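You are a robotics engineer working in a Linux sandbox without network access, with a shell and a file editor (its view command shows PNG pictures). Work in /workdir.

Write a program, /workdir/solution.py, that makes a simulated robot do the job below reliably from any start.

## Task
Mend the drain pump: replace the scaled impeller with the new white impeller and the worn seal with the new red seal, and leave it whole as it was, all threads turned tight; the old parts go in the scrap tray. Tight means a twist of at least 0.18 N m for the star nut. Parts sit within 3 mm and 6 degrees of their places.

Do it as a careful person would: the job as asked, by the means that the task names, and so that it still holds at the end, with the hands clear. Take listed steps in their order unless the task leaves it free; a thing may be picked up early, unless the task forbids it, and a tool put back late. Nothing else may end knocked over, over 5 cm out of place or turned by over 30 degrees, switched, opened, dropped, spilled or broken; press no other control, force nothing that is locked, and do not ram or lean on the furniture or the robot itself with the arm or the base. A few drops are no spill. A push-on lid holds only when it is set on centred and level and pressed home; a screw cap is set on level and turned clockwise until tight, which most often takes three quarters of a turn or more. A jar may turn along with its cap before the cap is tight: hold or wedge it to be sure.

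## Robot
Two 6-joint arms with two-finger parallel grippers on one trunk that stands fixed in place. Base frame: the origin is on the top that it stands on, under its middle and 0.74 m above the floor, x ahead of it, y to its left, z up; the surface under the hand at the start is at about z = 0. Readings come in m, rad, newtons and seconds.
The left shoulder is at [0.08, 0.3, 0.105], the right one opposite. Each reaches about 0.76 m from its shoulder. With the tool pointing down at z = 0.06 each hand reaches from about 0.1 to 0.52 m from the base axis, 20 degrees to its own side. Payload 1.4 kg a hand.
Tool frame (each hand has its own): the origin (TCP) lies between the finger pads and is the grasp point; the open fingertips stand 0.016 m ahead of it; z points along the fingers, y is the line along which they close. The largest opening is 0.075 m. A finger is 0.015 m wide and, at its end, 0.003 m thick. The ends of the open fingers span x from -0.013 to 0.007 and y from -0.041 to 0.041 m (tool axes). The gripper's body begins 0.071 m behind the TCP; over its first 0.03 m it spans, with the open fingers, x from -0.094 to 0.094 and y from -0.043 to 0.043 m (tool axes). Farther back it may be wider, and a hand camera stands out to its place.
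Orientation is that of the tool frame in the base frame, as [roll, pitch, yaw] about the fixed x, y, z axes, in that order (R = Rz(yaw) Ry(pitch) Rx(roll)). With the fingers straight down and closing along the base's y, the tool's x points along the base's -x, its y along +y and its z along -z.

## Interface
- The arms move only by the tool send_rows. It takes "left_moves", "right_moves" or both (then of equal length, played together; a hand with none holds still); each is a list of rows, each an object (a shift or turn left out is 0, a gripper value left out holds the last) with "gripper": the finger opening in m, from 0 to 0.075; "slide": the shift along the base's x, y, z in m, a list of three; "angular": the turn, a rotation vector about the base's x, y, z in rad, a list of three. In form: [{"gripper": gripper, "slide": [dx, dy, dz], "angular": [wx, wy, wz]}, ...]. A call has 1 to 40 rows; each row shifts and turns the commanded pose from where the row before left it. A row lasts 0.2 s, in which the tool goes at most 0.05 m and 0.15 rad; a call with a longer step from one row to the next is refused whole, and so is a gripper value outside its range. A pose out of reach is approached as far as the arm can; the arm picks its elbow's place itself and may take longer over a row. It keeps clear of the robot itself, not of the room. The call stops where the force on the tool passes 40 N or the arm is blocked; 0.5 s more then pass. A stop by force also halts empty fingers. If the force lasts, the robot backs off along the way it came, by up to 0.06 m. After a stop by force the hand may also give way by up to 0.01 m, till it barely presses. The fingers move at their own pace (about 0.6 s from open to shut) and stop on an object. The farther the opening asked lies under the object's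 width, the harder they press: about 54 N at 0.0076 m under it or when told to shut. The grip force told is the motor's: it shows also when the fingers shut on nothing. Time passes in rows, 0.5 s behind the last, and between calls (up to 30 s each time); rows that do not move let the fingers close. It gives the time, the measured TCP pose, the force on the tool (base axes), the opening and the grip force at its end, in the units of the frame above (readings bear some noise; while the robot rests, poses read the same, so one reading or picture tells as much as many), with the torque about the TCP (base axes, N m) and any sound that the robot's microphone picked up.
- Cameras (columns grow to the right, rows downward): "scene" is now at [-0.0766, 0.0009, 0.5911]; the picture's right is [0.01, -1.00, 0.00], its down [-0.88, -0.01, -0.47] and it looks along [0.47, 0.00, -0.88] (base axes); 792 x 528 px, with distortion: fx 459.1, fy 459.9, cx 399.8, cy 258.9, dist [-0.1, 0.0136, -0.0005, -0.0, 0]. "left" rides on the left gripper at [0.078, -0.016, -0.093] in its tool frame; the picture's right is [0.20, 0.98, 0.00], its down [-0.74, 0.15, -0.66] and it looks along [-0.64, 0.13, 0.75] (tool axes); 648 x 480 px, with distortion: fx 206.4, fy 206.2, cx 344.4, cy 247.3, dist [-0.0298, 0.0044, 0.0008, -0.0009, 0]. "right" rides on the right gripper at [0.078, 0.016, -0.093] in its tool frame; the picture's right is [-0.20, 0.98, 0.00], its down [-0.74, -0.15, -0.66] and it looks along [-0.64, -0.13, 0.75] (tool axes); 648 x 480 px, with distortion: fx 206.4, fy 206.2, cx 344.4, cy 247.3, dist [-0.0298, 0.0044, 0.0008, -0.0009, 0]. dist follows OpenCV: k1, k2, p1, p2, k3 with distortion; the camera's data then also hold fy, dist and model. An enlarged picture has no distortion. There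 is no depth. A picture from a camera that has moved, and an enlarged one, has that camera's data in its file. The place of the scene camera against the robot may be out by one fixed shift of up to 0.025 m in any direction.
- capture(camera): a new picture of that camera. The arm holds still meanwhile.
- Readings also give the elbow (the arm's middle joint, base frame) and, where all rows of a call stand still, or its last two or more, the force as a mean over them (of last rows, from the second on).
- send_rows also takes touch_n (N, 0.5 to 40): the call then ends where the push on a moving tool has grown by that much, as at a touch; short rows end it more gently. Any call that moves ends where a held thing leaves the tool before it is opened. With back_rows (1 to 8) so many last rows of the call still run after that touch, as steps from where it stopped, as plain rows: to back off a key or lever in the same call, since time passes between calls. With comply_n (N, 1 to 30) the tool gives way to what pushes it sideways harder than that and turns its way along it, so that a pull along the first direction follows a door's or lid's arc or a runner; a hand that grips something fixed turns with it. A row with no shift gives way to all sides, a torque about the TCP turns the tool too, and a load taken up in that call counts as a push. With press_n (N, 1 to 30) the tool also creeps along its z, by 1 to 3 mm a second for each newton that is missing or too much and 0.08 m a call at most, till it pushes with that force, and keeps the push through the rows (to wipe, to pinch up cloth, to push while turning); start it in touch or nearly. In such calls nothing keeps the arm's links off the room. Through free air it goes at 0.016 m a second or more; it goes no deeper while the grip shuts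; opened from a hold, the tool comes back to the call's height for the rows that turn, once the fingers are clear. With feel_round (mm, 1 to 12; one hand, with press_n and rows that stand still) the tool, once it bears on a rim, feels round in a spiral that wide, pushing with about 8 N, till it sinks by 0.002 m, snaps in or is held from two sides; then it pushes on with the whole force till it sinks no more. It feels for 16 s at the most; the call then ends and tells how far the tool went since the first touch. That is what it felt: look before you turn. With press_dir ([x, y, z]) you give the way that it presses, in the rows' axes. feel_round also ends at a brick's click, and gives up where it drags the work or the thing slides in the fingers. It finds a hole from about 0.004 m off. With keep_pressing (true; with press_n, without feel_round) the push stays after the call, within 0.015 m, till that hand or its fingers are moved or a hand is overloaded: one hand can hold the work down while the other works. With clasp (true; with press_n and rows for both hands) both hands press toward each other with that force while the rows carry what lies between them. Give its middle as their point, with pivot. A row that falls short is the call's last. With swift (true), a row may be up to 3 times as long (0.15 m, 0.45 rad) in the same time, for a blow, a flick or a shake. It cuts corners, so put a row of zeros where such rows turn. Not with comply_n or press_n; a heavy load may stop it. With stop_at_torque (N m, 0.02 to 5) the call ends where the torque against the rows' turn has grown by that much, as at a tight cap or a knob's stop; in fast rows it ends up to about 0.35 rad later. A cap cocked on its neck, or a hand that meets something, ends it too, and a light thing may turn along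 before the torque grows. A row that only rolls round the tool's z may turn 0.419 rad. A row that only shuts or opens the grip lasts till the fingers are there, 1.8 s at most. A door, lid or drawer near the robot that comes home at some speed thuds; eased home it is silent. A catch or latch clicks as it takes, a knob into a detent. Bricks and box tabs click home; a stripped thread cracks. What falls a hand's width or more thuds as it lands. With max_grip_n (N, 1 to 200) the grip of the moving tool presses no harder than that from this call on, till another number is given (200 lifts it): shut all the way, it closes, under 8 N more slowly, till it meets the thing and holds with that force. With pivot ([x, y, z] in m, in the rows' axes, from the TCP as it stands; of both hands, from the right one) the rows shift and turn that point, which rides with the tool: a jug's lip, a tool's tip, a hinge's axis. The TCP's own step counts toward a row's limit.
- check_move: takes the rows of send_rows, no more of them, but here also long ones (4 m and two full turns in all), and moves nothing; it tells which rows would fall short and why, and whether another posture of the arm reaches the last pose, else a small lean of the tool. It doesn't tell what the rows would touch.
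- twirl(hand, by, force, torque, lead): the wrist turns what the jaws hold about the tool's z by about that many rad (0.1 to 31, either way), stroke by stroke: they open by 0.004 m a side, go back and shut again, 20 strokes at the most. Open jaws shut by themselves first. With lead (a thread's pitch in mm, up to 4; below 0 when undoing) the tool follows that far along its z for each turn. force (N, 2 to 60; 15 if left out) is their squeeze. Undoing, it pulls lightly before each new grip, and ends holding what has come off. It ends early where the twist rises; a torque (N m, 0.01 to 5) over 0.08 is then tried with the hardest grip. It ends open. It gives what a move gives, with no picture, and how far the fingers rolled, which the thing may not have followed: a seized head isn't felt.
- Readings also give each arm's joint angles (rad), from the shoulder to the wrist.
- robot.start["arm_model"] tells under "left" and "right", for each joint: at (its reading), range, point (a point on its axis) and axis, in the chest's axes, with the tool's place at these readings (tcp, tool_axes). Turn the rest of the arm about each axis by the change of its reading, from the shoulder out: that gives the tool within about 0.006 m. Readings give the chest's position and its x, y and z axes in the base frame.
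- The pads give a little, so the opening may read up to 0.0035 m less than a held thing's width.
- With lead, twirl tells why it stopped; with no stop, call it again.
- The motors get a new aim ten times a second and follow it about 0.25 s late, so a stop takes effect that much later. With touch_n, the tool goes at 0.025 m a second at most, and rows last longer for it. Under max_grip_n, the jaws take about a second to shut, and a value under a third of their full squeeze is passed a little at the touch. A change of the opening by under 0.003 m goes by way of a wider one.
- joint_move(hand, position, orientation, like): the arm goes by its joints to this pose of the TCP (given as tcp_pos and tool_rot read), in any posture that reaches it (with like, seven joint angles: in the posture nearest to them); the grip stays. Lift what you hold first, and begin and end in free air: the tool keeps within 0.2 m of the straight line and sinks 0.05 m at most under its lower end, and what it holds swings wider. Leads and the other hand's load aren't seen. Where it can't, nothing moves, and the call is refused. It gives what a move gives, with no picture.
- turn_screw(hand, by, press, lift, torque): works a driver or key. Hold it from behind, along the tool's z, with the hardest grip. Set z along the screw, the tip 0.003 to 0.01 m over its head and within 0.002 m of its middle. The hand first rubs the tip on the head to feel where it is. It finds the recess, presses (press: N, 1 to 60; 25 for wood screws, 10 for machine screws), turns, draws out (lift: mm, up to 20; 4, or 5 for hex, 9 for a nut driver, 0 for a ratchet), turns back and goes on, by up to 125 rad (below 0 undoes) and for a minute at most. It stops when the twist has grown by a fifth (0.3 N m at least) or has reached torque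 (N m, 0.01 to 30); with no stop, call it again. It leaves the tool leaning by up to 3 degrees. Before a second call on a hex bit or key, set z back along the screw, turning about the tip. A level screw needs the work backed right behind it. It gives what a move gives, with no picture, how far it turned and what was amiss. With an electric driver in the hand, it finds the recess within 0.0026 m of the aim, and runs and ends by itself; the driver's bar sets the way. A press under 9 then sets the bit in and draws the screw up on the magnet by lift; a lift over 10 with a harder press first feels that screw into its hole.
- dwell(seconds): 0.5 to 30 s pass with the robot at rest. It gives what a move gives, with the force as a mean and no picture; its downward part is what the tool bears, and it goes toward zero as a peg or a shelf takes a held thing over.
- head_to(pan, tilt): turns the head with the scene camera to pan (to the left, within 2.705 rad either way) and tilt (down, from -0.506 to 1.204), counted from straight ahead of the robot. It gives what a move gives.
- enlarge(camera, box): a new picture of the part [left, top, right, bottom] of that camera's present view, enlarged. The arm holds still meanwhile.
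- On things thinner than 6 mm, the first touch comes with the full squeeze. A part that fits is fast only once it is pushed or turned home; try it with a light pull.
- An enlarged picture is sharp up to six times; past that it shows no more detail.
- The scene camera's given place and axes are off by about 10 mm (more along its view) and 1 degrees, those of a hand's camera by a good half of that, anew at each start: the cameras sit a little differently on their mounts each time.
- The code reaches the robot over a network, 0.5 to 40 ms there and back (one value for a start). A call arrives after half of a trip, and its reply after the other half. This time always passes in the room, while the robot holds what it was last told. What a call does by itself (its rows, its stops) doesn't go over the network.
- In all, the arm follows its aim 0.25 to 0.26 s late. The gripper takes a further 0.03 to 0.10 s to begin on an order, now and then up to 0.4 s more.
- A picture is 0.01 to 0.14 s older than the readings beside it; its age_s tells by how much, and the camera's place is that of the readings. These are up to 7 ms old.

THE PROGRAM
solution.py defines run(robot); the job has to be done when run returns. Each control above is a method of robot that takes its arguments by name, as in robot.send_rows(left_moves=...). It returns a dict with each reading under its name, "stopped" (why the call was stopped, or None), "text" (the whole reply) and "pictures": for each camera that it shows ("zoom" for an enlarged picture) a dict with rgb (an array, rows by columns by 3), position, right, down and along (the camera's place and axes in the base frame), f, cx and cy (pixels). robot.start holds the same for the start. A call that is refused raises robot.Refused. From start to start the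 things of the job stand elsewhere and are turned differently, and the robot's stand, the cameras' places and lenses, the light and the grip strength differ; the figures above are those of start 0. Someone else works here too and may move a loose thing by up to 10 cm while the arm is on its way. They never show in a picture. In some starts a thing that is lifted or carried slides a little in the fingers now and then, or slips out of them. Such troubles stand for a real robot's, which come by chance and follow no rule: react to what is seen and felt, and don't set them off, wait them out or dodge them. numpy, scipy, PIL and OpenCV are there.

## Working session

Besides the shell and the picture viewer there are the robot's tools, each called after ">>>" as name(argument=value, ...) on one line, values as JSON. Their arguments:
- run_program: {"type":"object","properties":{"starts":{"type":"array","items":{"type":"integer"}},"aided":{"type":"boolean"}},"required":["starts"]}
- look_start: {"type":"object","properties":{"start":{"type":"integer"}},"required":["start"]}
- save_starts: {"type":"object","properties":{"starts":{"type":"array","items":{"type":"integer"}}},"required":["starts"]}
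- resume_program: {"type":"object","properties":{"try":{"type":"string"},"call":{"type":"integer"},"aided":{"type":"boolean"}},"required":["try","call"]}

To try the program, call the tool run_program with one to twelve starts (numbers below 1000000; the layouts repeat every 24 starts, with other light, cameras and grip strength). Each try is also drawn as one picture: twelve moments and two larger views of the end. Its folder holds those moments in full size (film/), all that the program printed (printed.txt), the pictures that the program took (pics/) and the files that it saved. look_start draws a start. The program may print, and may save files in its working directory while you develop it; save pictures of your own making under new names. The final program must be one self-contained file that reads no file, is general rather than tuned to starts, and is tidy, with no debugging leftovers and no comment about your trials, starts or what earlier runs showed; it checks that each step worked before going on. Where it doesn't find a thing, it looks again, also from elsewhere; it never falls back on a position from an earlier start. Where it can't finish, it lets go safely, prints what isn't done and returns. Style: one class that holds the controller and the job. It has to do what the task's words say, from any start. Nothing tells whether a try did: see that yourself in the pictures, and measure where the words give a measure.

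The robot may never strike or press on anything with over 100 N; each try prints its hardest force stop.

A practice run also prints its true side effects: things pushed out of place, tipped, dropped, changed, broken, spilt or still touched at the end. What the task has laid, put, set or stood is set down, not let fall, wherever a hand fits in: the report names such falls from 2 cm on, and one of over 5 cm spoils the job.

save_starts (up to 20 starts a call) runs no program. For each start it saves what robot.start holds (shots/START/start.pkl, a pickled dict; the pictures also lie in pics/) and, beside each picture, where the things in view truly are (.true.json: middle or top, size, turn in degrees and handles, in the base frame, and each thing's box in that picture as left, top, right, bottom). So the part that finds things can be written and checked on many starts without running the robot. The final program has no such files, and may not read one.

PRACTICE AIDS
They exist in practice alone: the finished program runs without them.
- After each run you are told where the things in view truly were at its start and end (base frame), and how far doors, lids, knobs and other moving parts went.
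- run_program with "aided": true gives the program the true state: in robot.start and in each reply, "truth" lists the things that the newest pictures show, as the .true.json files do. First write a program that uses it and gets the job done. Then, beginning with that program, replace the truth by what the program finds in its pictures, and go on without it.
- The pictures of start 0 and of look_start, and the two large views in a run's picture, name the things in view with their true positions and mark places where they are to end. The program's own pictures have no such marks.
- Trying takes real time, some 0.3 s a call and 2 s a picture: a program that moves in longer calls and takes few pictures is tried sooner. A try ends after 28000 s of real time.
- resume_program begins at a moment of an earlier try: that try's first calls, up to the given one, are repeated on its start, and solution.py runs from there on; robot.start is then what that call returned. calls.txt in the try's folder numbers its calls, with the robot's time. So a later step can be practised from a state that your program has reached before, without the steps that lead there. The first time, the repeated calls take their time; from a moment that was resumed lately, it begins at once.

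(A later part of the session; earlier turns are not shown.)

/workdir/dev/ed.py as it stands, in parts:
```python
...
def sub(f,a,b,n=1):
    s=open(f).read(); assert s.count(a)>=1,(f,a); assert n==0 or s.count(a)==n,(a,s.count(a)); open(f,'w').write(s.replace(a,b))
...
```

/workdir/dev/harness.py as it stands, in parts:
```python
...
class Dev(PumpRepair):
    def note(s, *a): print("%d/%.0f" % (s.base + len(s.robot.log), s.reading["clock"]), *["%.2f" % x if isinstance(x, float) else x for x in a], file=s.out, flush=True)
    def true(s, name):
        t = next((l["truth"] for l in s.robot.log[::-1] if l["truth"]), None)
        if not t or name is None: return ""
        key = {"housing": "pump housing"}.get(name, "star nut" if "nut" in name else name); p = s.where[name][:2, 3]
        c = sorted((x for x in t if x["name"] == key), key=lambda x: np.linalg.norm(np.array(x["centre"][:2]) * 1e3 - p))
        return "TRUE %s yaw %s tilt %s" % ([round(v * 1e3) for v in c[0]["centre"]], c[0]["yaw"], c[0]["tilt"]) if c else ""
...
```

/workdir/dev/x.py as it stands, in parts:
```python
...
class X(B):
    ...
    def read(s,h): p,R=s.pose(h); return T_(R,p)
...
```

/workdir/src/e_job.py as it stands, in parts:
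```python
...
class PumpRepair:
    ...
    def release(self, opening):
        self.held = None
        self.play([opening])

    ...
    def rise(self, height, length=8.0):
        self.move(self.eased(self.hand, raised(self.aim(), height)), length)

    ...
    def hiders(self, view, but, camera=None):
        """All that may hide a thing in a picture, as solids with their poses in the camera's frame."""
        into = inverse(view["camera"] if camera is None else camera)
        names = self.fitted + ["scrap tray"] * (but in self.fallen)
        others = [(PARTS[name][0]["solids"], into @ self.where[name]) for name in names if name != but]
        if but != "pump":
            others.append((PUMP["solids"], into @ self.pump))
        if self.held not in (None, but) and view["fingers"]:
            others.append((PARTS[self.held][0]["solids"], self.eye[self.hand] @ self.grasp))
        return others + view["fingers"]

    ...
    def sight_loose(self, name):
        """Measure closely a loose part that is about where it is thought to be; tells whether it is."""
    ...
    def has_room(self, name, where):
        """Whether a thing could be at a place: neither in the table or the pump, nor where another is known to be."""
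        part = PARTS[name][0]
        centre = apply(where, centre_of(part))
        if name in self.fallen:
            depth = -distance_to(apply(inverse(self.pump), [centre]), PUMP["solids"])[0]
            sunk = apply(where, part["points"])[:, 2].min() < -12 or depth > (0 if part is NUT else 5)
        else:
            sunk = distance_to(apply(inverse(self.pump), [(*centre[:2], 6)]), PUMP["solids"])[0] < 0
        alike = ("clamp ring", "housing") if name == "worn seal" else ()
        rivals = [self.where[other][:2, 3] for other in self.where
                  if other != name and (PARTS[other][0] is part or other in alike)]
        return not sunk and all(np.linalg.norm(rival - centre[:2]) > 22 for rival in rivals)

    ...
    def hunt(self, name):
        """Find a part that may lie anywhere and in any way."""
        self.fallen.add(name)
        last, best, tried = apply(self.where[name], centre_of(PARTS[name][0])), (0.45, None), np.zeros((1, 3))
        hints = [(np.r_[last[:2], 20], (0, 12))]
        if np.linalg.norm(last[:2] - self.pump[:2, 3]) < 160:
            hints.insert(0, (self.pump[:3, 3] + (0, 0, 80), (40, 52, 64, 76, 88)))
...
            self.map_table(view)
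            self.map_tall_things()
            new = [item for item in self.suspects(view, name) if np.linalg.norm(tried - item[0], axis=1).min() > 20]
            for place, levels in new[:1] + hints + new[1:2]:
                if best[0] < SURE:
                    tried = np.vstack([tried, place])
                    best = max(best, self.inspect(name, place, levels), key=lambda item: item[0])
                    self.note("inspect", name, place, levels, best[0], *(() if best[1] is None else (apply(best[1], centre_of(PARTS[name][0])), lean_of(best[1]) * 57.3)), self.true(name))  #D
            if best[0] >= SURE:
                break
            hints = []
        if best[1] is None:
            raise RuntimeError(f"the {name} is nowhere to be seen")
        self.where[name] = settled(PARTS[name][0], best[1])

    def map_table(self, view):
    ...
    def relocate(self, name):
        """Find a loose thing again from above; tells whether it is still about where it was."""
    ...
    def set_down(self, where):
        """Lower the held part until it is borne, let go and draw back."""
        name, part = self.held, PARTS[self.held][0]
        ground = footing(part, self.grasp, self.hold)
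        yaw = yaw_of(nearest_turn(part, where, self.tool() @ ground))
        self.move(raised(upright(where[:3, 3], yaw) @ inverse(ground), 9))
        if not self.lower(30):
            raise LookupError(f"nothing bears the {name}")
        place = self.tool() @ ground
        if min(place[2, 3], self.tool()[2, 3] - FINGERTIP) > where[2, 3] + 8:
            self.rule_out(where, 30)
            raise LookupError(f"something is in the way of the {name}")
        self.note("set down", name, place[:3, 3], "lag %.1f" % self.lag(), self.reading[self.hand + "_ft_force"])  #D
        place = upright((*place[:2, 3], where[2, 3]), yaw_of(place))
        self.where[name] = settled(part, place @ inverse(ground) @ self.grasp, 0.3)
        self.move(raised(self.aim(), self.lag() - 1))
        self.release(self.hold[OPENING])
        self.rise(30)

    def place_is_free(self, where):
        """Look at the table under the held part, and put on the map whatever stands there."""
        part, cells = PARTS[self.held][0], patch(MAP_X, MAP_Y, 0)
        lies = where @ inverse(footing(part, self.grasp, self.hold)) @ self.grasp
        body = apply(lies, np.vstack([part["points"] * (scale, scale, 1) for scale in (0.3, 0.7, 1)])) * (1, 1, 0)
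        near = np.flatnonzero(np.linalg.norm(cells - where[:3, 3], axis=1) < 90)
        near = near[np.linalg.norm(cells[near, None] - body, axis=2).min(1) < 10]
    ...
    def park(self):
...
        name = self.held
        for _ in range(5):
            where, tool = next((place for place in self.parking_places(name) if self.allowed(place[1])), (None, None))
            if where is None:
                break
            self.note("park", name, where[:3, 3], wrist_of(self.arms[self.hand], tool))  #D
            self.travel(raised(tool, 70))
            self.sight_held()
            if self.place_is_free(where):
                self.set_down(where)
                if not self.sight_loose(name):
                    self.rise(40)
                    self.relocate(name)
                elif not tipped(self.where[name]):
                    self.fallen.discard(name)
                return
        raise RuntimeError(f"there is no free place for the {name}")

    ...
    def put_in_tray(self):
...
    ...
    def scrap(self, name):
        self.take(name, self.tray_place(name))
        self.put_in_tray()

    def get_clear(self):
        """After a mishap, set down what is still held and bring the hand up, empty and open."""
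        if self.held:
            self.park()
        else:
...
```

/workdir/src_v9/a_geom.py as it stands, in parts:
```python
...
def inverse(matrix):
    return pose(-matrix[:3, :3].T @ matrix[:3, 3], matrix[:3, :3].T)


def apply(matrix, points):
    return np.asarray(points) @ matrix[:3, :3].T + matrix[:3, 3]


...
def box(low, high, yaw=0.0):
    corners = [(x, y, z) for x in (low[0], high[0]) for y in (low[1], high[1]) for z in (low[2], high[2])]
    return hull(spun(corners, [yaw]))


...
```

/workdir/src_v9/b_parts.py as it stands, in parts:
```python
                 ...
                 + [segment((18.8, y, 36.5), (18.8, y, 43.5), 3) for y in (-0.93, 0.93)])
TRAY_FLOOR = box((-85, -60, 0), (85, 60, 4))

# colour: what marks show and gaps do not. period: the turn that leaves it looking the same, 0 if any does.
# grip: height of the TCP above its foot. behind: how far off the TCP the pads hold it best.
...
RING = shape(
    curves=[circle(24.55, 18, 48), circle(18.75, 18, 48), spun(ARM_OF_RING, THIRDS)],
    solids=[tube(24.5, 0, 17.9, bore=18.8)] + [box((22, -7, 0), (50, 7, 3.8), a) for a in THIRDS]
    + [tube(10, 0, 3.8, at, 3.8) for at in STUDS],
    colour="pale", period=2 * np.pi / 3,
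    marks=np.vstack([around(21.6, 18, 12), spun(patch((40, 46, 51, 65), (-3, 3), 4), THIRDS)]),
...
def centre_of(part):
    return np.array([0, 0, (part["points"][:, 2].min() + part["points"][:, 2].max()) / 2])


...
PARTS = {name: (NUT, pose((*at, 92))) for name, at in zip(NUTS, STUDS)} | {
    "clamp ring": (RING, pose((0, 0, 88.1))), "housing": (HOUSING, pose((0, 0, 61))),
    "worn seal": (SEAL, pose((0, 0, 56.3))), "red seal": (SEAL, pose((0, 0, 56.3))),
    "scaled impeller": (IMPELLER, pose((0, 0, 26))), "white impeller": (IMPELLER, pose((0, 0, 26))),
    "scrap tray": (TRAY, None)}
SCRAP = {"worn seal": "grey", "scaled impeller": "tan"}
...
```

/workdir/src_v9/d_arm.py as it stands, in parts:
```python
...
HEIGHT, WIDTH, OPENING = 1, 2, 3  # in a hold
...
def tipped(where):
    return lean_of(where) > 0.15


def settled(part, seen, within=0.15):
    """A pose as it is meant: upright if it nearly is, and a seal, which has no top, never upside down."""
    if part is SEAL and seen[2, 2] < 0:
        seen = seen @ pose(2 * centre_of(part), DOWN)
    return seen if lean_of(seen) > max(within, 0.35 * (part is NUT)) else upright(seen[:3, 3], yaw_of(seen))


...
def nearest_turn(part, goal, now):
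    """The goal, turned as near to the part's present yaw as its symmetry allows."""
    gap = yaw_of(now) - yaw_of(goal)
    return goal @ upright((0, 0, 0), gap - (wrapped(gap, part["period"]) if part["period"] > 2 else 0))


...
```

View /workdir/v/a.png

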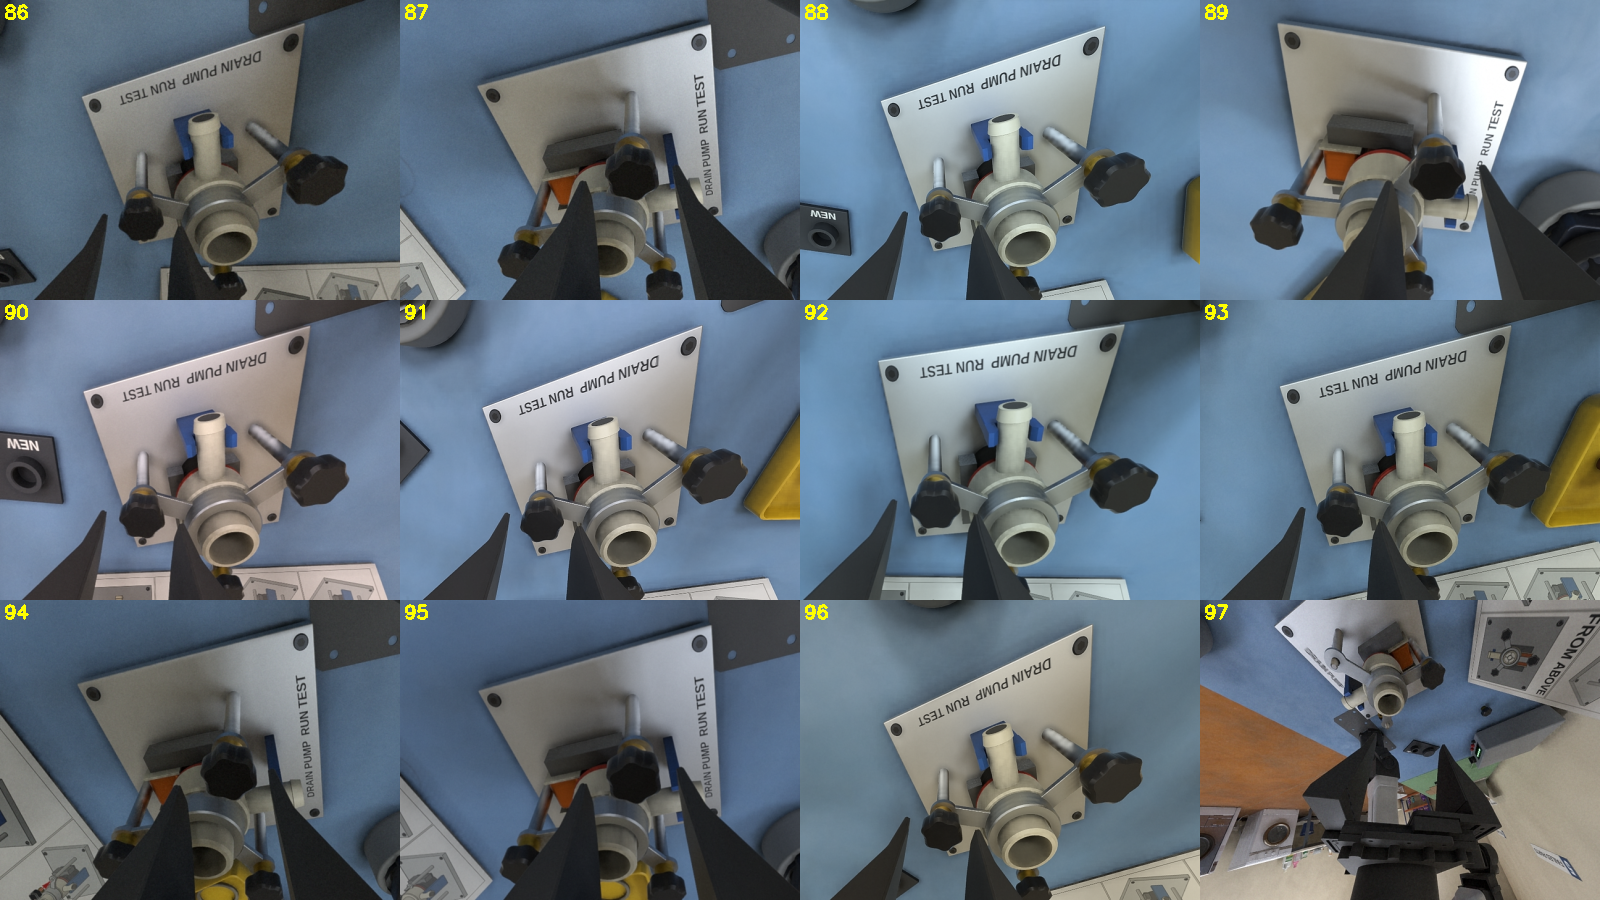

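View /workdir/v/b.png

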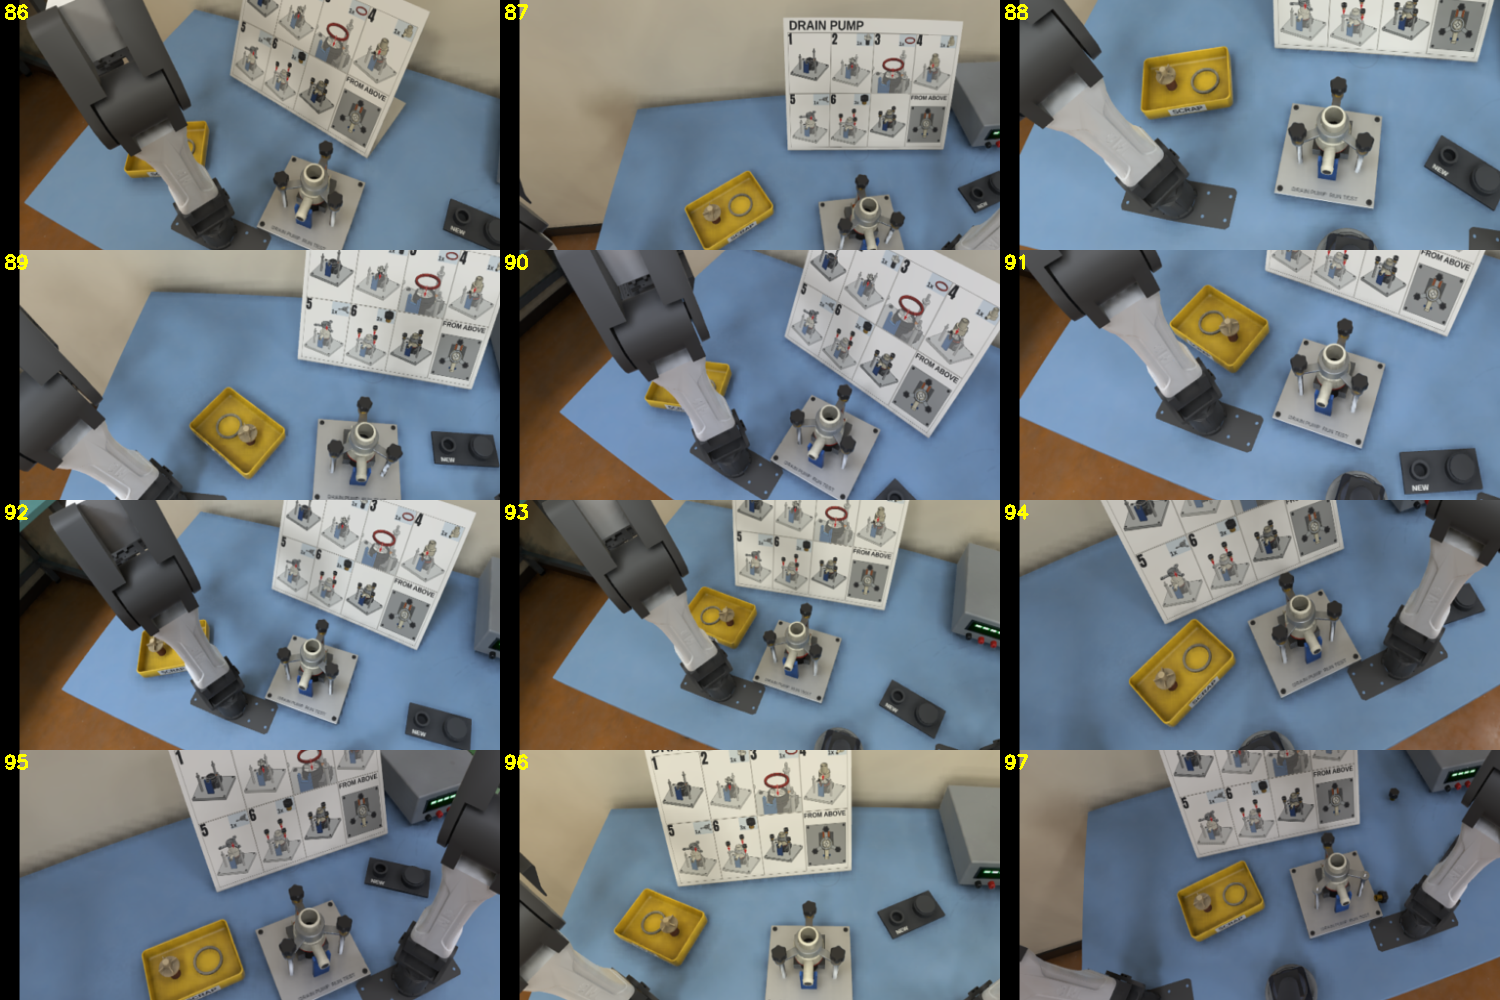

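```bash
cd /workdir; cat > /tmp/e4.py <<'EOF'
exec(open('/workdir/dev/ed.py').read())
sub(J,'''                self.set_down(where)
                if not self.sight_loose(name):
                    self.rise(40)
                    self.relocate(name)
                elif not tipped(self.where[name]):
                    self.fallen.discard(name)
                return
''','''                return self.set_down(where)
''')
sub(J,'''        self.release(self.hold[OPENING])
        self.rise(30)

    def place_is_free''','''        self.release(self.hold[OPENING])
        self.rise(30)
        if not self.sight_loose(name):
            self.rise(40)
            self.relocate(name)
        elif not tipped(self.where[name]):
            self.fallen.discard(name)

    def place_is_free''')
sub(J,'"""Lower the held part until it is borne, let go and draw back."""','"""Lower the held part until it is borne, let go, draw back and see how it stands."""')
sub(J,'"""Set the held part down on a free place of the table and see how it stands."""','"""Set the held part down on a free place of the table."""')
sub(J,'''        self.put_in_tray()
''','''        self.put_in_tray()
        inside = apply(inverse(self.where["scrap tray"]) @ self.where[name], centre_of(PARTS[name][0]))
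        self.note("in tray", inside, self.true(name))  #D
        if (np.abs(inside) > TRAY_ROOM).any():
            raise LookupError(f"the {name} is not in the tray")
''')
sub(B,'''TRAY_FLOOR = box((-85, -60, 0), (85, 60, 4))
''','''TRAY_FLOOR = box((-85, -60, 0), (85, 60, 4))
TRAY_ROOM = (78, 53, 45)  # how far from the tray's origin the middle of a part in it can be
''')
sub(J,'''["scrap tray"] * (but in self.fallen)''','''["scrap tray"] * (but in self.fallen or but in SCRAP)''')
sub(J,'''        self.where[name] = settled(PARTS[name][0], best[1])
''','''        seen = settled(part, best[1])
        self.where[name] = seen if tipped(seen) or part is not RING else nearest_turn(part, seen, self.where[name])
''')
sub(J,'''        last, best, tried = apply(self.where[name], centre_of(PARTS[name][0])), (0.45, None), np.zeros((1, 3))
''','''        part = PARTS[name][0]
        last, best, tried = apply(self.where[name], centre_of(part)), (0.45, None), np.zeros((1, 3))
''')
EOF
python3 /tmp/e4.py; python3 build.py "stop=fit the white impeller"; sed -n '/def hunt/,/def map_table/p' src/e_job.py | grep -v "#D"
grep -h "fitted clamp ring" runs/01[6-9]*/out.txt runs/020*/out.txt | sed 's/.*yaw \([-0-9.]*\).*/\1/' | sort | uniq -c
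```

```text
    def hunt(self, name):
        """Find a part that may lie anywhere and in any way."""
        self.fallen.add(name)
        part = PARTS[name][0]
        last, best, tried = apply(self.where[name], centre_of(part)), (0.45, None), np.zeros((1, 3))
        hints = [(np.r_[last[:2], 20], (0, 12))]
        if np.linalg.norm(last[:2] - self.pump[:2, 3]) < 160:
            hints.insert(0, (self.pump[:3, 3] + (0, 0, 80), (40, 52, 64, 76, 88)))
        for view in chain([self.picture(self.hand)], self.sweeps(last)):
            self.map_table(view)
            self.map_tall_things()
            new = [item for item in self.suspects(view, name) if np.linalg.norm(tried - item[0], axis=1).min() > 20]
            for place, levels in new[:1] + hints + new[1:2]:
                if best[0] < SURE:
                    tried = np.vstack([tried, place])
                    best = max(best, self.inspect(name, place, levels), key=lambda item: item[0])
            if best[0] >= SURE:
                break
            hints = []
        if best[1] is None:
            raise RuntimeError(f"the {name} is nowhere to be seen")
        seen = settled(part, best[1])
        self.where[name] = seen if tipped(seen) or part is not RING else nearest_turn(part, seen, self.where[name])

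    def map_table(self, view):
     24 -90.0
      2 -91.0
      1 150.0
      1 30.0
```

```bash
cd /workdir; ls; ls cps; ls runs | tail -5; wc -l src/*; cat build.py
```

```text
build.py
cps
dev
pics
runs
shots
solution.py
src
src_v1
src_v2
src_v3
src_v4
src_v5
src_v6
src_v7
src_v8
src_v9
start0
v
cp.pkl
final_v9.py
fset.pkl
024_start93
024_start94
024_start95
024_start96
024_start97
   204 src/a_geom.py
   148 src/b_parts.py
   245 src/c_vision.py
   166 src/d_arm.py
  1208 src/e_job.py
  1971 total
import sys,glob,re
src=''.join(open(f).read() for f in sorted(glob.glob('/workdir/src/[a-e]_*.py')))
a=dict(x.split('=',1) for x in sys.argv[1:] if '=' in x)
if 'final' in sys.argv:
    src=''.join(l for l in src.splitlines(True) if not l.rstrip().endswith('#D'))
else:
    src+='\nRESUME=%r; STOP=%r\n'%(a.get('resume'),a.get('stop'))+open('/workdir/dev/harness.py').read()
    if 'extra' in a: src+=open(a['extra']).read()
compile(src,'s','exec'); open('/workdir/solution.py','w').write(src)
```

```bash
cd /workdir; cat src/e_job.py
```

```text
# ---------------------------------------------------------------- maps of the table

CELL = 4.0
MAP_X, MAP_Y = np.arange(-100, 620, CELL), np.arange(-820, 820, CELL)


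def map_pixels(points):
    return (points[..., 1::-1] - (MAP_Y[0], MAP_X[0])) / CELL


def on_map(grid, points):
    return sample(grid, map_pixels(points))[..., 0]


def depth_in(region):
    """How far each cell of a region lies from its border."""
    return CELL * cv2.distanceTransform(region.astype(np.uint8), cv2.DIST_L2, 5)


# ---------------------------------------------------------------- the job

HANDS = ("left", "right")
TRAVEL_HEIGHT = 185.0
GRIP_FORCE, FIRM_GRIP_FORCE = 25, 50
SNUG, TIGHT = 0.15, 0.35  # N m; a nut counts as tight from 0.18
STROKE = 2.0  # the wrist rolls this far to either side
EASY_ROLL = 0.4  # near the middle of its roll the wrist reaches highest
PITCH = 1.0
SWEEP = ((-1.7, 200), (-1.0, 220), (-0.6, 330), (-0.1, 200), (0.9, 200), (1.7, 200))  # bearings and radii
SURE = 0.6  # the share of a fallen part's edges that ends the hunt for it
SAME_GRIP = (10, 10, 10, 0.25, 0.25, 0.25)
PATIENCE = 3000.0  # seconds


class PumpRepair:
    """Both arms' controller and the job. LookupError asks for another try at a step, RuntimeError ends the job."""

    def __init__(self, robot):
        self.robot = robot
        self.reading = dict(robot.start)
        self.lenses = {name: {k: v for k, v in picture.items() if k != "rgb"} | {"size": picture["rgb"].shape[1::-1]}
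                       for name, picture in robot.start["pictures"].items()}
        self.arms = {hand: arm_from(robot.start, hand) for hand in HANDS}
        self.command = {hand: self.reckoned(hand) for hand in HANDS}
        # What each arm's own reckoning is off by: six joint angles, then a shift.
        self.error = {hand: np.zeros(9) for hand in HANDS}
        self.doubt = {hand: np.diag([0.03] * 6 + [3.0] * 3) ** 2 for hand in HANDS}
        self.eye = {}
        self.table = {}
        self.scene_fix = np.eye(4)
        self.pump = None
        self.where = {}
        self.fitted = NUTS + ["clamp ring", "housing", "worn seal", "scaled impeller"]
        self.free = np.zeros((len(MAP_X), len(MAP_Y)), bool)
        self.tall = None
        self.hand = self.main = None
        self.held = self.grasp = self.hold = self.dropped = None
        self.fallen = set()
        # Grips that have failed on a fallen part, and places where it was not found again.
        self.tried, self.doubtful = [], []
        self.deadline = self.reading["clock"] + PATIENCE

    # ------------------------------------------------------------ moving

    def reckoned(self, hand):
        """The tool's pose as the motors tell it."""
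        rotation = Rotation.from_euler("xyz", self.reading[hand + "_tool_rot"]).as_matrix()
        return pose(np.array(self.reading[hand + "_tcp_pos"]) * 1e3, rotation)

    def to_true(self, hand, reckoned):
        arm, error = self.arms[hand], self.error[hand]
        return pose(error[6:]) @ forward(arm, joints_for(arm, reckoned)[0] + error[:6])[0]

    def motor_angles(self, hand, tool):
        """What the joints read when the tool truly is at a pose, and whether there is such a posture."""
        error = self.error[hand]
        joints, found = joints_for(self.arms[hand], pose(-error[6:]) @ tool)
        return joints - error[:6], found

    def to_reckoned(self, hand, tool):
        return forward(self.arms[hand], self.motor_angles(hand, tool)[0])[0]

    def tool(self):
        return self.to_true(self.hand, self.reckoned(self.hand))

    def aim(self):
        return self.to_true(self.hand, self.command[self.hand])

    def width(self):
        return self.reading[self.hand + "_gripper_width"] * 1e3

    def lose(self, name, how):
        """Break off the step, with a part no longer where it was thought to be."""
        self.fitted = [other for other in self.fitted if other != name]
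        self.dropped, self.held = name, None
        raise LookupError(f"the {name} {how}")

    def reach(self, hand, places):
        """How far places are from the axis that an arm swivels about."""
        return np.linalg.norm(places[..., :2] - self.arms[hand]["points"][0, :2], axis=-1)

    def room(self, hand, tool):
        """The least angle left to any joint's limit; negative for a pose out of reach."""
        (joints, found), (low, high) = self.motor_angles(hand, tool), self.arms[hand]["range"].T
        return np.minimum(joints - low, high - joints).min() if found else -1.0

    def rows(self, steps):
        """Rows for steps that are poses, or finger openings."""
        rows, last = [], self.command[self.hand]
        for step in steps:
            if np.isscalar(step):
                rows.append({"gripper": step / 1e3})
            else:
                step = self.to_reckoned(self.hand, step)
                rows.append({"slide": ((step[:3, 3] - last[:3, 3]) / 1e3).tolist(),
                             "angular": turn_of(step[:3, :3] @ last[:3, :3].T).tolist()})
                last = step
        return rows, last

    def play(self, steps, **options):
        """Run the steps; gives the reason if the robot stopped short."""
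        hand = self.hand
        for first in range(0, len(steps), 40):
            rows, last = self.rows(steps[first:first + 40])
            reply = self.robot.send_rows(**{hand + "_moves": rows}, **options)
            self.reading.update(reply)
            short = reply["stopped"]
            if not short and ("out of reach" in reply["text"] or "would meet" in reply["text"]):
                short = "out of reach"
            self.command[hand] = self.reckoned(hand) if short else last
            if short:  #D
                self.note("short", short, reply["text"].split("\n")[-1])  #D
            if self.held and ("left the tool" in str(short) or self.width() < max(self.hold[WIDTH] - 7, 2)):
                self.where[self.held] = self.tool() @ self.grasp
                self.lose(self.held, "has slipped out of the fingers")
            if "left the tool" in str(short):
                raise LookupError("the fingers have slipped off")
            if short:
                return short
        return None

    def move(self, goal, length=8.0):
        stopped = self.play(between(self.aim(), goal, length) + [goal])
        if stopped:
            raise LookupError(f"the {self.hand} arm was stopped: {stopped}")

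    def lag(self):
        """How far the hand stands above its command, as it does when something bears it."""
        return self.tool()[2, 3] - self.aim()[2, 3]

    def lower(self, depth):
        """Go down in short steps until something bears the hand, and leave a light pressure; tells whether it does."""
        heights = [self.tool()[2, 3]]
        for _ in range(int(depth // 3) + 3):
            self.play([raised(self.aim(), -3)])
            heights.append(self.tool()[2, 3])
            if len(heights) > 2 and heights[-3] - heights[-1] < 2 and self.lag() > 7.5:
                self.play([raised(self.aim(), self.lag() - 5)])
                return True
        return False

    def squeeze(self, name, force=GRIP_FORCE):
        """Close the fingers on a part and make sure that it is between them."""
        self.play([0], max_grip_n=force)
        if abs(self.width() - self.hold[WIDTH]) > 3:
            raise LookupError(f"the fingers missed the {name}")

    def release(self, opening):
        self.held = None
        self.play([opening])

    def eased(self, hand, tool):
        """The pose, leaning and then shifted outward as far as the wrist needs to get there."""
        arm = self.arms[hand]
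        for _ in range(12):
            excess = self.motor_angles(hand, tool)[0][3] - arm["range"][3, 1] + 0.04
            if excess < 0.005:
                break
            position, wrist = tool[:3, 3].copy(), wrist_of(arm, tool)
            outward = position[:2] - arm["points"][0, :2]
            if wrist[1] > -0.2 or np.linalg.norm(outward) > 210:
                wrist[1] -= min(0.8 * excess, 0.08)
            else:
                position[:2] += unit(outward) * 300 * excess
            tool = tool_at(arm, position, wrist)
        return tool

    def rise(self, height, length=8.0):
        self.move(self.eased(self.hand, raised(self.aim(), height)), length)

    def route(self, hand, start, goal):
        """Straight up, across above everything and round the mast and the arm's foot, then straight down."""
        arm, foot = self.arms[hand], self.arms[hand]["points"][0, :2]
        tops = [raised(end, max(0, TRAVEL_HEIGHT - end[2, 3])) for end in (start, goal)]
        first, last = (np.r_[top[:3, 3], wrist_of(arm, top)] for top in tops)
        angles, bow, across = [bearing(arm, end) for end in (first, last)], np.zeros(6), []
        if np.ptp(angles) > 2.5:
            bow[:2] = foot + 150 * np.array([np.cos(np.mean(angles)), np.sin(np.mean(angles))]) - (first + last)[:2] / 2
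        for t in np.linspace(0, 1, int(max(np.abs(last - first) / (25, 25, 25, 0.2, 0.2, 0.2))) + 2):
            point = first + t * (last - first) + bow * np.sin(np.pi * t)
            for centre, keep in ((np.zeros(2), 150), (foot, 210)):
                keep = min(keep, np.linalg.norm(first[:2] - centre) + 300 * t,
                           np.linalg.norm(last[:2] - centre) + 300 * (1 - t))
                point[:2] = centre + unit(point[:2] - centre) * max(keep, np.linalg.norm(point[:2] - centre))
            across.append(tool_at(arm, point[:3], point[3:]))
        corners = between(start, tops[0], 22)[:-1] + across + across[-1:] + between(tops[1], goal, 22)
        corners = [start] + [self.eased(hand, corner) for corner in corners]
        return [step for pair in zip(corners, corners[1:]) for step in between(*pair, 38)]

    def travel(self, goal, opening=None):
        """Go to a pose through free air; the fingers open when they are up."""
        if self.reading["clock"] > self.deadline:
            raise RuntimeError("the job is taking far too long")
        for _ in range(3):
            steps = self.route(self.hand, self.aim(), goal)
            if opening is not None:
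                steps.insert(int(np.argmax([step[2, 3] > TRAVEL_HEIGHT - 1 for step in steps])) + 1, opening)
            stopped = self.play(steps + steps[-1:] * 2)
            if stopped != "out of reach":
                break
        if stopped:
            self.draw_in()
            raise LookupError(f"the {self.hand} arm was stopped: {stopped}")
        if self.lag() > 10 and self.reading[self.hand + "_ft_force"][2] > 8:
            raise LookupError(f"the {self.hand} hand has come down on something")
        self.take_up_slack(0.7)

    def draw_in(self):
        """Take a hand that is high up and far out back toward its shoulder, away from what it has met."""
        inward = np.r_[self.arms[self.hand]["points"][0, :2] - self.aim()[:2, 3], 0]
        if self.aim()[2, 3] > TRAVEL_HEIGHT - 30 and np.linalg.norm(inward) > 260:
            self.move(self.eased(self.hand, pose(60 * unit(inward)) @ self.aim()))

    def take_up_slack(self, share):
        """Follow the robot's own command, which shows in where the hand comes to rest in free air."""
        gap = twist_of(inverse(self.command[self.hand]) @ self.reckoned(self.hand))
        if np.linalg.norm(gap[:3]) > 8 or np.linalg.norm(gap[3:]) > 0.06:
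            self.note("slack", gap)  #D
            share = 1.0
        self.command[self.hand] = self.command[self.hand] @ twist(share * gap)

    def allowed(self, goal):
        """Whether the arm can go to a pose without meeting the robot itself."""
        steps = self.route(self.hand, self.aim(), goal)[::-3][::-1]
        reply = self.robot.check_move(**{self.hand + "_moves": self.rows(steps[-40:])[0]})
        self.note("allowed", reply["text"][:150]) if "short" in reply["text"] else None  #D
        return "fall short" not in reply["text"]

    def perch(self, hand, outward, radius=250.0, lean=0.25):
        """A pose above the table, at a bearing that is counted away from the other arm."""
        arm = self.arms[hand]
        angle = outward if hand == "left" else -outward
        position = arm["points"][0, :2] + radius * np.array([np.cos(angle), np.sin(angle)])
        return tool_at(arm, np.r_[position, TRAVEL_HEIGHT], (0, -lean, 0))

    def over(self, place, short, farthest=np.inf):
        """A perch from which the hand sees a place, short of it by so much."""
        outward = bearing(self.arms[self.hand], place) * (1 if self.hand == "left" else -1)
        return self.perch(self.hand, outward, np.clip(self.reach(self.hand, place) - short, 170, farthest), 0.15)

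    def rest(self):
        self.travel(self.perch(self.hand, 1.0), 75)

    def use(self, hand):
        """Put the arm that worked last aside and get this one ready."""
        if self.hand not in (None, hand):
            self.rest()
        self.hand = hand
        if hand not in self.eye:
            self.calibrate()

    # ------------------------------------------------------------ seeing

    def picture(self, camera, window=None):
        """A new picture, with its camera placed as well as is known."""
        window = [0, 0, *self.lenses[camera]["size"]] if window is None else window
        view = view_of(self.robot.enlarge(camera=camera, box=[int(edge) for edge in window])["pictures"]["zoom"])
        if camera not in self.table:
            self.table[camera] = table_tint(view["rgb"])
        view["name"], view["table"], view["fingers"] = camera, self.table[camera], []
        if camera == "scene":
            view["camera"] = view["camera"] @ self.scene_fix
        elif camera in self.eye:
            view["camera"] = self.tool() @ inverse(self.eye[camera])
            view["fingers"] = [(finger_solids(self.width()), self.eye[camera])]
        return view

    def close_up(self, camera, points):
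        """An enlarged picture of the part of a camera's view that holds these points, given in its own frame."""
        lens = self.lenses[camera]
        size, points = np.array(lens["size"]), points[points[:, 2] > 20]
        if len(points) == 0:
            return self.picture(camera)
        pixels = (points[:, :2] / points[:, 2:] * lens["f"] + (lens["cx"], lens["cy"])).clip(0, size)
        half = size * np.clip(((np.ptp(pixels, axis=0) + 24) / size).max(), 0.22, 1) / 2
        middle = ((pixels.min(0) + pixels.max(0)) / 2).clip(half, size - half)
        return self.picture(camera, np.r_[middle - half, middle + half])

    def look_at(self, points):
        return self.close_up(self.hand, apply(self.eye[self.hand] @ inverse(self.tool()), points))

    def hiders(self, view, but, camera=None):
        """All that may hide a thing in a picture, as solids with their poses in the camera's frame."""
        into = inverse(view["camera"] if camera is None else camera)
        names = self.fitted + ["scrap tray"] * (but in self.fallen or but in SCRAP)
        others = [(PARTS[name][0]["solids"], into @ self.where[name]) for name in names if name != but]
< truncated lines 307-907 >
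..._(MAP_X - where[0, 3], MAP_Y - where[1, 3])) < radius] = False

    def park(self):
        """Set the held part down on a free place of the table."""
        name = self.held
        for _ in range(5):
            where, tool = next((place for place in self.parking_places(name) if self.allowed(place[1])), (None, None))
            if where is None:
                break
            self.note("park", name, where[:3, 3], wrist_of(self.arms[self.hand], tool))  #D
            self.travel(raised(tool, 70))
            self.sight_held()
            if self.place_is_free(where):
                return self.set_down(where)
        raise RuntimeError(f"there is no free place for the {name}")

    def tray_place(self, name):
        """Each old part has one half of the tray's floor."""
        tray, along = self.where["scrap tray"], 30 if name == "worn seal" else -35
        return upright((*tray[:2, 3], 4), wrapped(yaw_of(tray), np.pi)) @ pose((along, 0, 0))

    def put_in_tray(self):
        """Lay the held part on the floor of the tray, once the tray is seen to be under it."""
        name = self.held
        for _ in range(4):
            ways = self.placings(self.hand, name, self.grasp, self.hold, self.tray_place(name), 30)
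            tool = next((tool for _, tool in ways[:12] if self.allowed(tool)), None)
            if tool is None:
                break
            place = self.tray_place(name)
            self.travel(raised(tool, 110))
            if self.relocate("scrap tray"):
                self.sight_held()
                self.move(raised(tool, 45), 15)
                if self.sight_loose("scrap tray"):
                    return self.set_down(min((self.tray_place(other) for other in ("worn seal", None)),
                                             key=lambda where: np.linalg.norm(where[:3, 3] - place[:3, 3])))
        raise LookupError(f"the {name} cannot be brought to the tray")

    # ------------------------------------------------------------ fitting

    def off_seat(self, name, seen):
        """How far a part is from its seat: sideways, upward, and the larger of its lean and its wrong turn."""
        gap = twist_of(inverse(self.seat_for(name, seen)) @ seen)
        return np.linalg.norm(gap[:2]), gap[2], max(np.linalg.norm(gap[3:5]), abs(gap[5]))

    def seat_for(self, name, seen):
        return nearest_turn(PARTS[name][0], self.pump @ PARTS[name][1], seen)

    def line_up(self, height):
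        """Bring the held part over its seat, by what the pictures show."""
        name = self.held
        for attempt in range(8):
            seen = self.held_over_pump()
            aside, above, askew = self.off_seat(name, seen)
            self.note("line up %.1f" % height, twist_of(inverse(self.seat_for(name, seen)) @ seen) * [1, 1, 1, 57, 57, 57])  #D
            if aside < 0.8 + 0.15 * attempt and abs(above - height) < 2.5 and askew < 0.015 + 0.003 * attempt:
                return
            self.correct(seen, raised(self.seat_for(name, seen), height))

    def insert(self, depth):
        """Lower the held part onto the pump until it is no more than depth above its seat."""
        name = self.held
        part, seat = PARTS[name]
        if part is NUT:
            straight = self.hand == self.main and lean_of(self.grasp @ pose(rotation=DOWN)) < 0.09
            ways = [(0, self.on_stud(name, 0, EASY_ROLL))] if straight else []
        else:
            ways = self.placings(self.hand, name, self.grasp, self.hold, self.pump @ seat, rise_for(name, True))
        tool = next((tool for _, tool in ways[:12] if self.allowed(tool)), None)
        if tool is None:
            raise LookupError(f"the {name} cannot be brought to the pump in this grip")
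        self.travel(raised(tool, part["entry"] + 12))
        for _ in range(3):
            self.line_up(part["entry"] + 3)
            for attempt in range(3):
                self.lower(part["entry"] + 15)
                seen = self.held_over_pump()
                aside, above, askew = self.off_seat(name, seen)
                self.note("inserted", name, "aside %.1f above %.1f askew %.1f" % (aside, above, askew * 57), self.reading[self.hand + "_ft_force"])  #D
                if above < depth + 1.3 and aside < 2.2 and askew < 0.06:
                    return
                if attempt < 2:
                    self.wiggle(3 + attempt)
            self.rise(self.lag() + part["entry"] + 4 - above, 4)
        raise LookupError(f"the {name} does not go home")

    def wiggle(self, radius):
        """Circle the hand, pressing as it is, so that a part which has caught on an edge slips in."""
        aim = self.aim()
        angles = np.linspace(0, 4 * np.pi, 25)
        sizes = radius * np.sin(angles / 4)
        self.play([pose((r * np.cos(a), r * np.sin(a), 0)) @ aim @ upright((0, 0, 0), 0.008 * r * np.sin(1.5 * a))
                   for a, r in zip(angles, sizes)] + [raised(aim, 4)])

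    def fit(self, name):
        """Put a part into its seat, let go and see that it stays there."""
        self.take_to_fit(name)
        self.insert(0)
        self.move(pose(self.tool()[:3, 3] - (0, 0, 1), self.aim()[:3, :3]))
        self.release(self.hold[OPENING])
        self.fitted.append(name)
        self.where[name] = self.pump @ PARTS[name][1]
        self.rise(30)
        seen, share = self.sight_fitted(name, self.where[name])
        aside, above, askew = self.off_seat(name, seen)
        self.note("fitted", name, "q%.2f aside %.1f above %.1f askew %.1f" % (share, aside, above, askew * 57), self.true(name))  #D
        if share < 0.5 or aside > 2.4 or above > 2 or askew > 0.085:
            self.lose(name, "does not sit in its seat")

    def sight_fitted(self, name, expected):
        """Measure closely a part on the pump, against the pump."""
        camera = self.look_at_pump()["camera"]
        view = self.look_at(apply(expected, extent(name)))
        view["camera"] = camera
        fit = self.sight_part(view, name, expected, (1.5, 2, 0.03))
        if fit[1] < 0.7:
            fit = max(fit, self.sight_part(view, name, expected, (4, 6, 0.15), 24), key=lambda item: item[1])
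        return fit

    # ------------------------------------------------------------ the nuts

    def on_stud(self, name, height, roll):
        """The tool round a nut that is height above its seat."""
        position = (self.pump @ PARTS[name][1])[:3, 3] + (0, 0, NUT["grip"] + height)
        return tool_at(self.arms[self.hand], position, (0, 0, roll)) @ pose((NUT["behind"], 0, 0))

    def swing(self, name, height, last, step, lead=0.0):
        """Poses round a nut from the present roll to the last, rising by lead with each turn."""
        first = wrist_of(self.arms[self.hand], self.aim())[2]
        return [self.on_stud(name, height + lead * (roll - first) / (2 * np.pi), roll)
                for roll in np.linspace(first, last, int(abs(last - first) / step) + 2)[1:]]

    def nut_height(self, name, expected):
        """See that a nut is on its stud; gives its height above its seat."""
        seen, share = self.sight_fitted(name, raised(self.pump @ PARTS[name][1], expected))
        aside, above, _ = self.off_seat(name, seen)
        self.note("nut q%.2f aside %.1f above %.1f askew %.1f" % (share, aside, above, _ * 57), self.true(name))  #D
        if share < 0.5 or aside > 4:
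            self.lose(name, "is not on its stud")
        self.where[name] = raised(self.pump @ PARTS[name][1], above)
        return above

    def straddle(self, name):
        """Bring the open fingers round a nut on its stud; gives the nut's height above its seat."""
        self.use(self.main)
        self.hold = NUT["holds"][0]
        self.travel(self.on_stud(name, 30, EASY_ROLL), self.hold[OPENING])
        height = self.nut_height(name, self.off_seat(name, self.where[name])[1])
        self.move(self.on_stud(name, height, EASY_ROLL))
        self.look_at_pump()
        self.move(self.on_stud(name, height, EASY_ROLL))
        return height

    def roll_to(self, name, height, roll):
        """Let go of a nut and roll the fingers round it."""
        self.play([36] + self.swing(name, height, roll, 0.36), swift=True)
        self.take_up_slack(0.4)

    def pull_frees(self):
        """Pull lightly at the gripped nut; it stays up if it is off the thread."""
        aim, before = self.aim(), self.tool()[2, 3]
        self.move(raised(aim, 10), 3)
        self.note("pull %.1f" % (self.tool()[2, 3] - before), self.reading[self.hand + "_ft_force"])  #D
        if self.tool()[2, 3] - before > 3.5:
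            return True
        self.move(aim, 3)
        return False

    def unscrew(self, name):
        """Turn a nut off in strokes, until it comes away with a light pull."""
        height = self.straddle(name)
        for stroke in range(30):
            last = STROKE if height < 5.1 else EASY_ROLL
            self.roll_to(name, height, -STROKE)
            self.squeeze(name, GRIP_FORCE if stroke else FIRM_GRIP_FORCE)
            self.play(self.swing(name, height, last, 0.4 if stroke else 0.2, PITCH), swift=True)
            height = min(height + PITCH * (last + STROKE) / (2 * np.pi), 7.0)
            if last == EASY_ROLL and self.pull_frees():
                self.where[name] = self.tool() @ pose((-NUT["behind"], 0, NUT["grip"]), DOWN)
                return self.lift_off(name, 12)
        raise RuntimeError(f"the {name} does not come off")

    def screw_on(self, name):
        """Set a nut on its stud and run it down until it is snug."""
        if name in self.fitted:
            height = self.straddle(name)
        else:
            self.take_to_fit(name)
            self.insert(6.5)
            height, self.held = 6.5, None
            self.fitted.append(name)
            self.where[name] = raised(self.pump @ PARTS[name][1], height)
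        for stroke in range(24):
            self.squeeze(name)
            rows = self.swing(name, height - 3, -STROKE, 0.29 if stroke else 0.14, PITCH)
            stopped = self.play(rows, swift=True, stop_at_torque=SNUG if height < 1.5 else 2 * SNUG)
            self.note("stroke", stroke, bool(stopped), self.reading[self.hand + "_ft_force"], self.reading[self.hand + "_moment"]) if stopped else None  #D
            height = max(height - PITCH * STROKE / np.pi, 0)
            if stopped or stroke % 3 == 2:
                self.roll_to(name, height, EASY_ROLL)
                height = self.nut_height(name, height)
                if stopped and height < 1.2:
                    return self.rise(30)
            self.roll_to(name, height, STROKE)
        self.unscrew(name)
        raise LookupError(f"the {name} does not run down its thread")

    def tighten(self, name):
        """Turn a nut slowly, in a firm grip, until it resists with well over the twist that counts as tight."""
        height = self.straddle(name)
        self.roll_to(name, height, 1.0)
        self.squeeze(name, FIRM_GRIP_FORCE)
        stopped = self.play(self.swing(name, height, -1.0, 0.052), stop_at_torque=TIGHT)
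        self.note("tighten", bool(stopped), "roll %.2f" % wrist_of(self.arms[self.hand], self.aim())[2], self.reading[self.hand + "_moment"])  #D
        self.release(self.hold[OPENING])
        self.rise(30)
        if "torque" not in str(stopped) or self.nut_height(name, 0) > 1.2:
            raise LookupError(f"the {name} is not tight")

    # ------------------------------------------------------------ the whole job

    def take_off(self, name):
        if name in self.fitted or self.dropped == name:
            self.take(name)
            self.park()

    def scrap(self, name):
        self.take(name, self.tray_place(name))
        self.put_in_tray()
        inside = apply(inverse(self.where["scrap tray"]) @ self.where[name], centre_of(PARTS[name][0]))
        self.note("in tray", inside, self.true(name))  #D
        if (np.abs(inside) > TRAY_ROOM).any():
            raise LookupError(f"the {name} is not in the tray")

    def get_clear(self):
        """After a mishap, set down what is still held and bring the hand up, empty and open."""
        if self.held:
            self.park()
        else:
            self.play([max(self.width() + 12, 30) if self.width() < 63 else 75])
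        self.travel(raised(self.aim(), max(0, TRAVEL_HEIGHT - self.aim()[2, 3])), 75)

    def steps(self):
        """The job, as (what it is called, method, arguments)."""
        return ([("look the bench over", self.survey)]
                + [(f"take off the {name}", self.take_off, name) for name in NUTS + ["clamp ring", "housing"]]
                + [(f"scrap the {name}", self.scrap, name) for name in ("worn seal", "scaled impeller")]
                + [(f"fit the {name}", self.fit, name) for name in ("white impeller", "red seal")]
                + [(f"put back the {name}", self.fit, name) for name in ("housing", "clamp ring")]
                + [(f"screw on the {name}", self.screw_on, name) for name in NUTS]
                + [(f"tighten the {name}", self.tighten, name) for name in NUTS]
                + [("clear the hands", self.rest)])

    def persist(self, step, *arguments):
        """Do a step, getting clear and beginning it again after each mishap."""
        for attempt in range(6):
            try:
                if attempt:
                    self.get_clear()
                return step(*arguments)
            except (LookupError, self.robot.Refused) as mishap:
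                self.note("MISHAP", repr(mishap), self.true(None))  #D
                self.bug(mishap)  #D
                print(f"Mishap: {mishap}.")
                reason = mishap
        raise RuntimeError(reason)

    def work(self):
        steps = self.steps()
        try:
            while steps:
                if self.skip(steps[0][0]):  #D
                    steps.pop(0)  #D
                    continue  #D
                self.persist(*steps[0][1:])
                steps.pop(0)
            print("The pump is mended.")
        except RuntimeError as reason:
            self.note("GIVE UP", reason)  #D
            print(f"Stopped because {reason}. Not done: {', '.join(step[0] for step in steps)}.")
            self.withdraw()

    def withdraw(self):
        """Leave the unfinished job with the hand empty and out of the way."""
        self.deadline = np.inf
        for way in (self.get_clear, self.let_go) if self.hand else ():
            try:
                way()
                return self.rest()
            except (LookupError, RuntimeError, self.robot.Refused) as reason:
                print(f"The hand is not yet clear: {reason}.")

    def let_go(self):
        """Lower what is still held where the hand is, until something bears it, and open the fingers."""
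        if self.held:
            self.lower(self.tool()[2, 3])
            self.release(self.hold[OPENING])


def run(robot):
    PumpRepair(robot).work()
```

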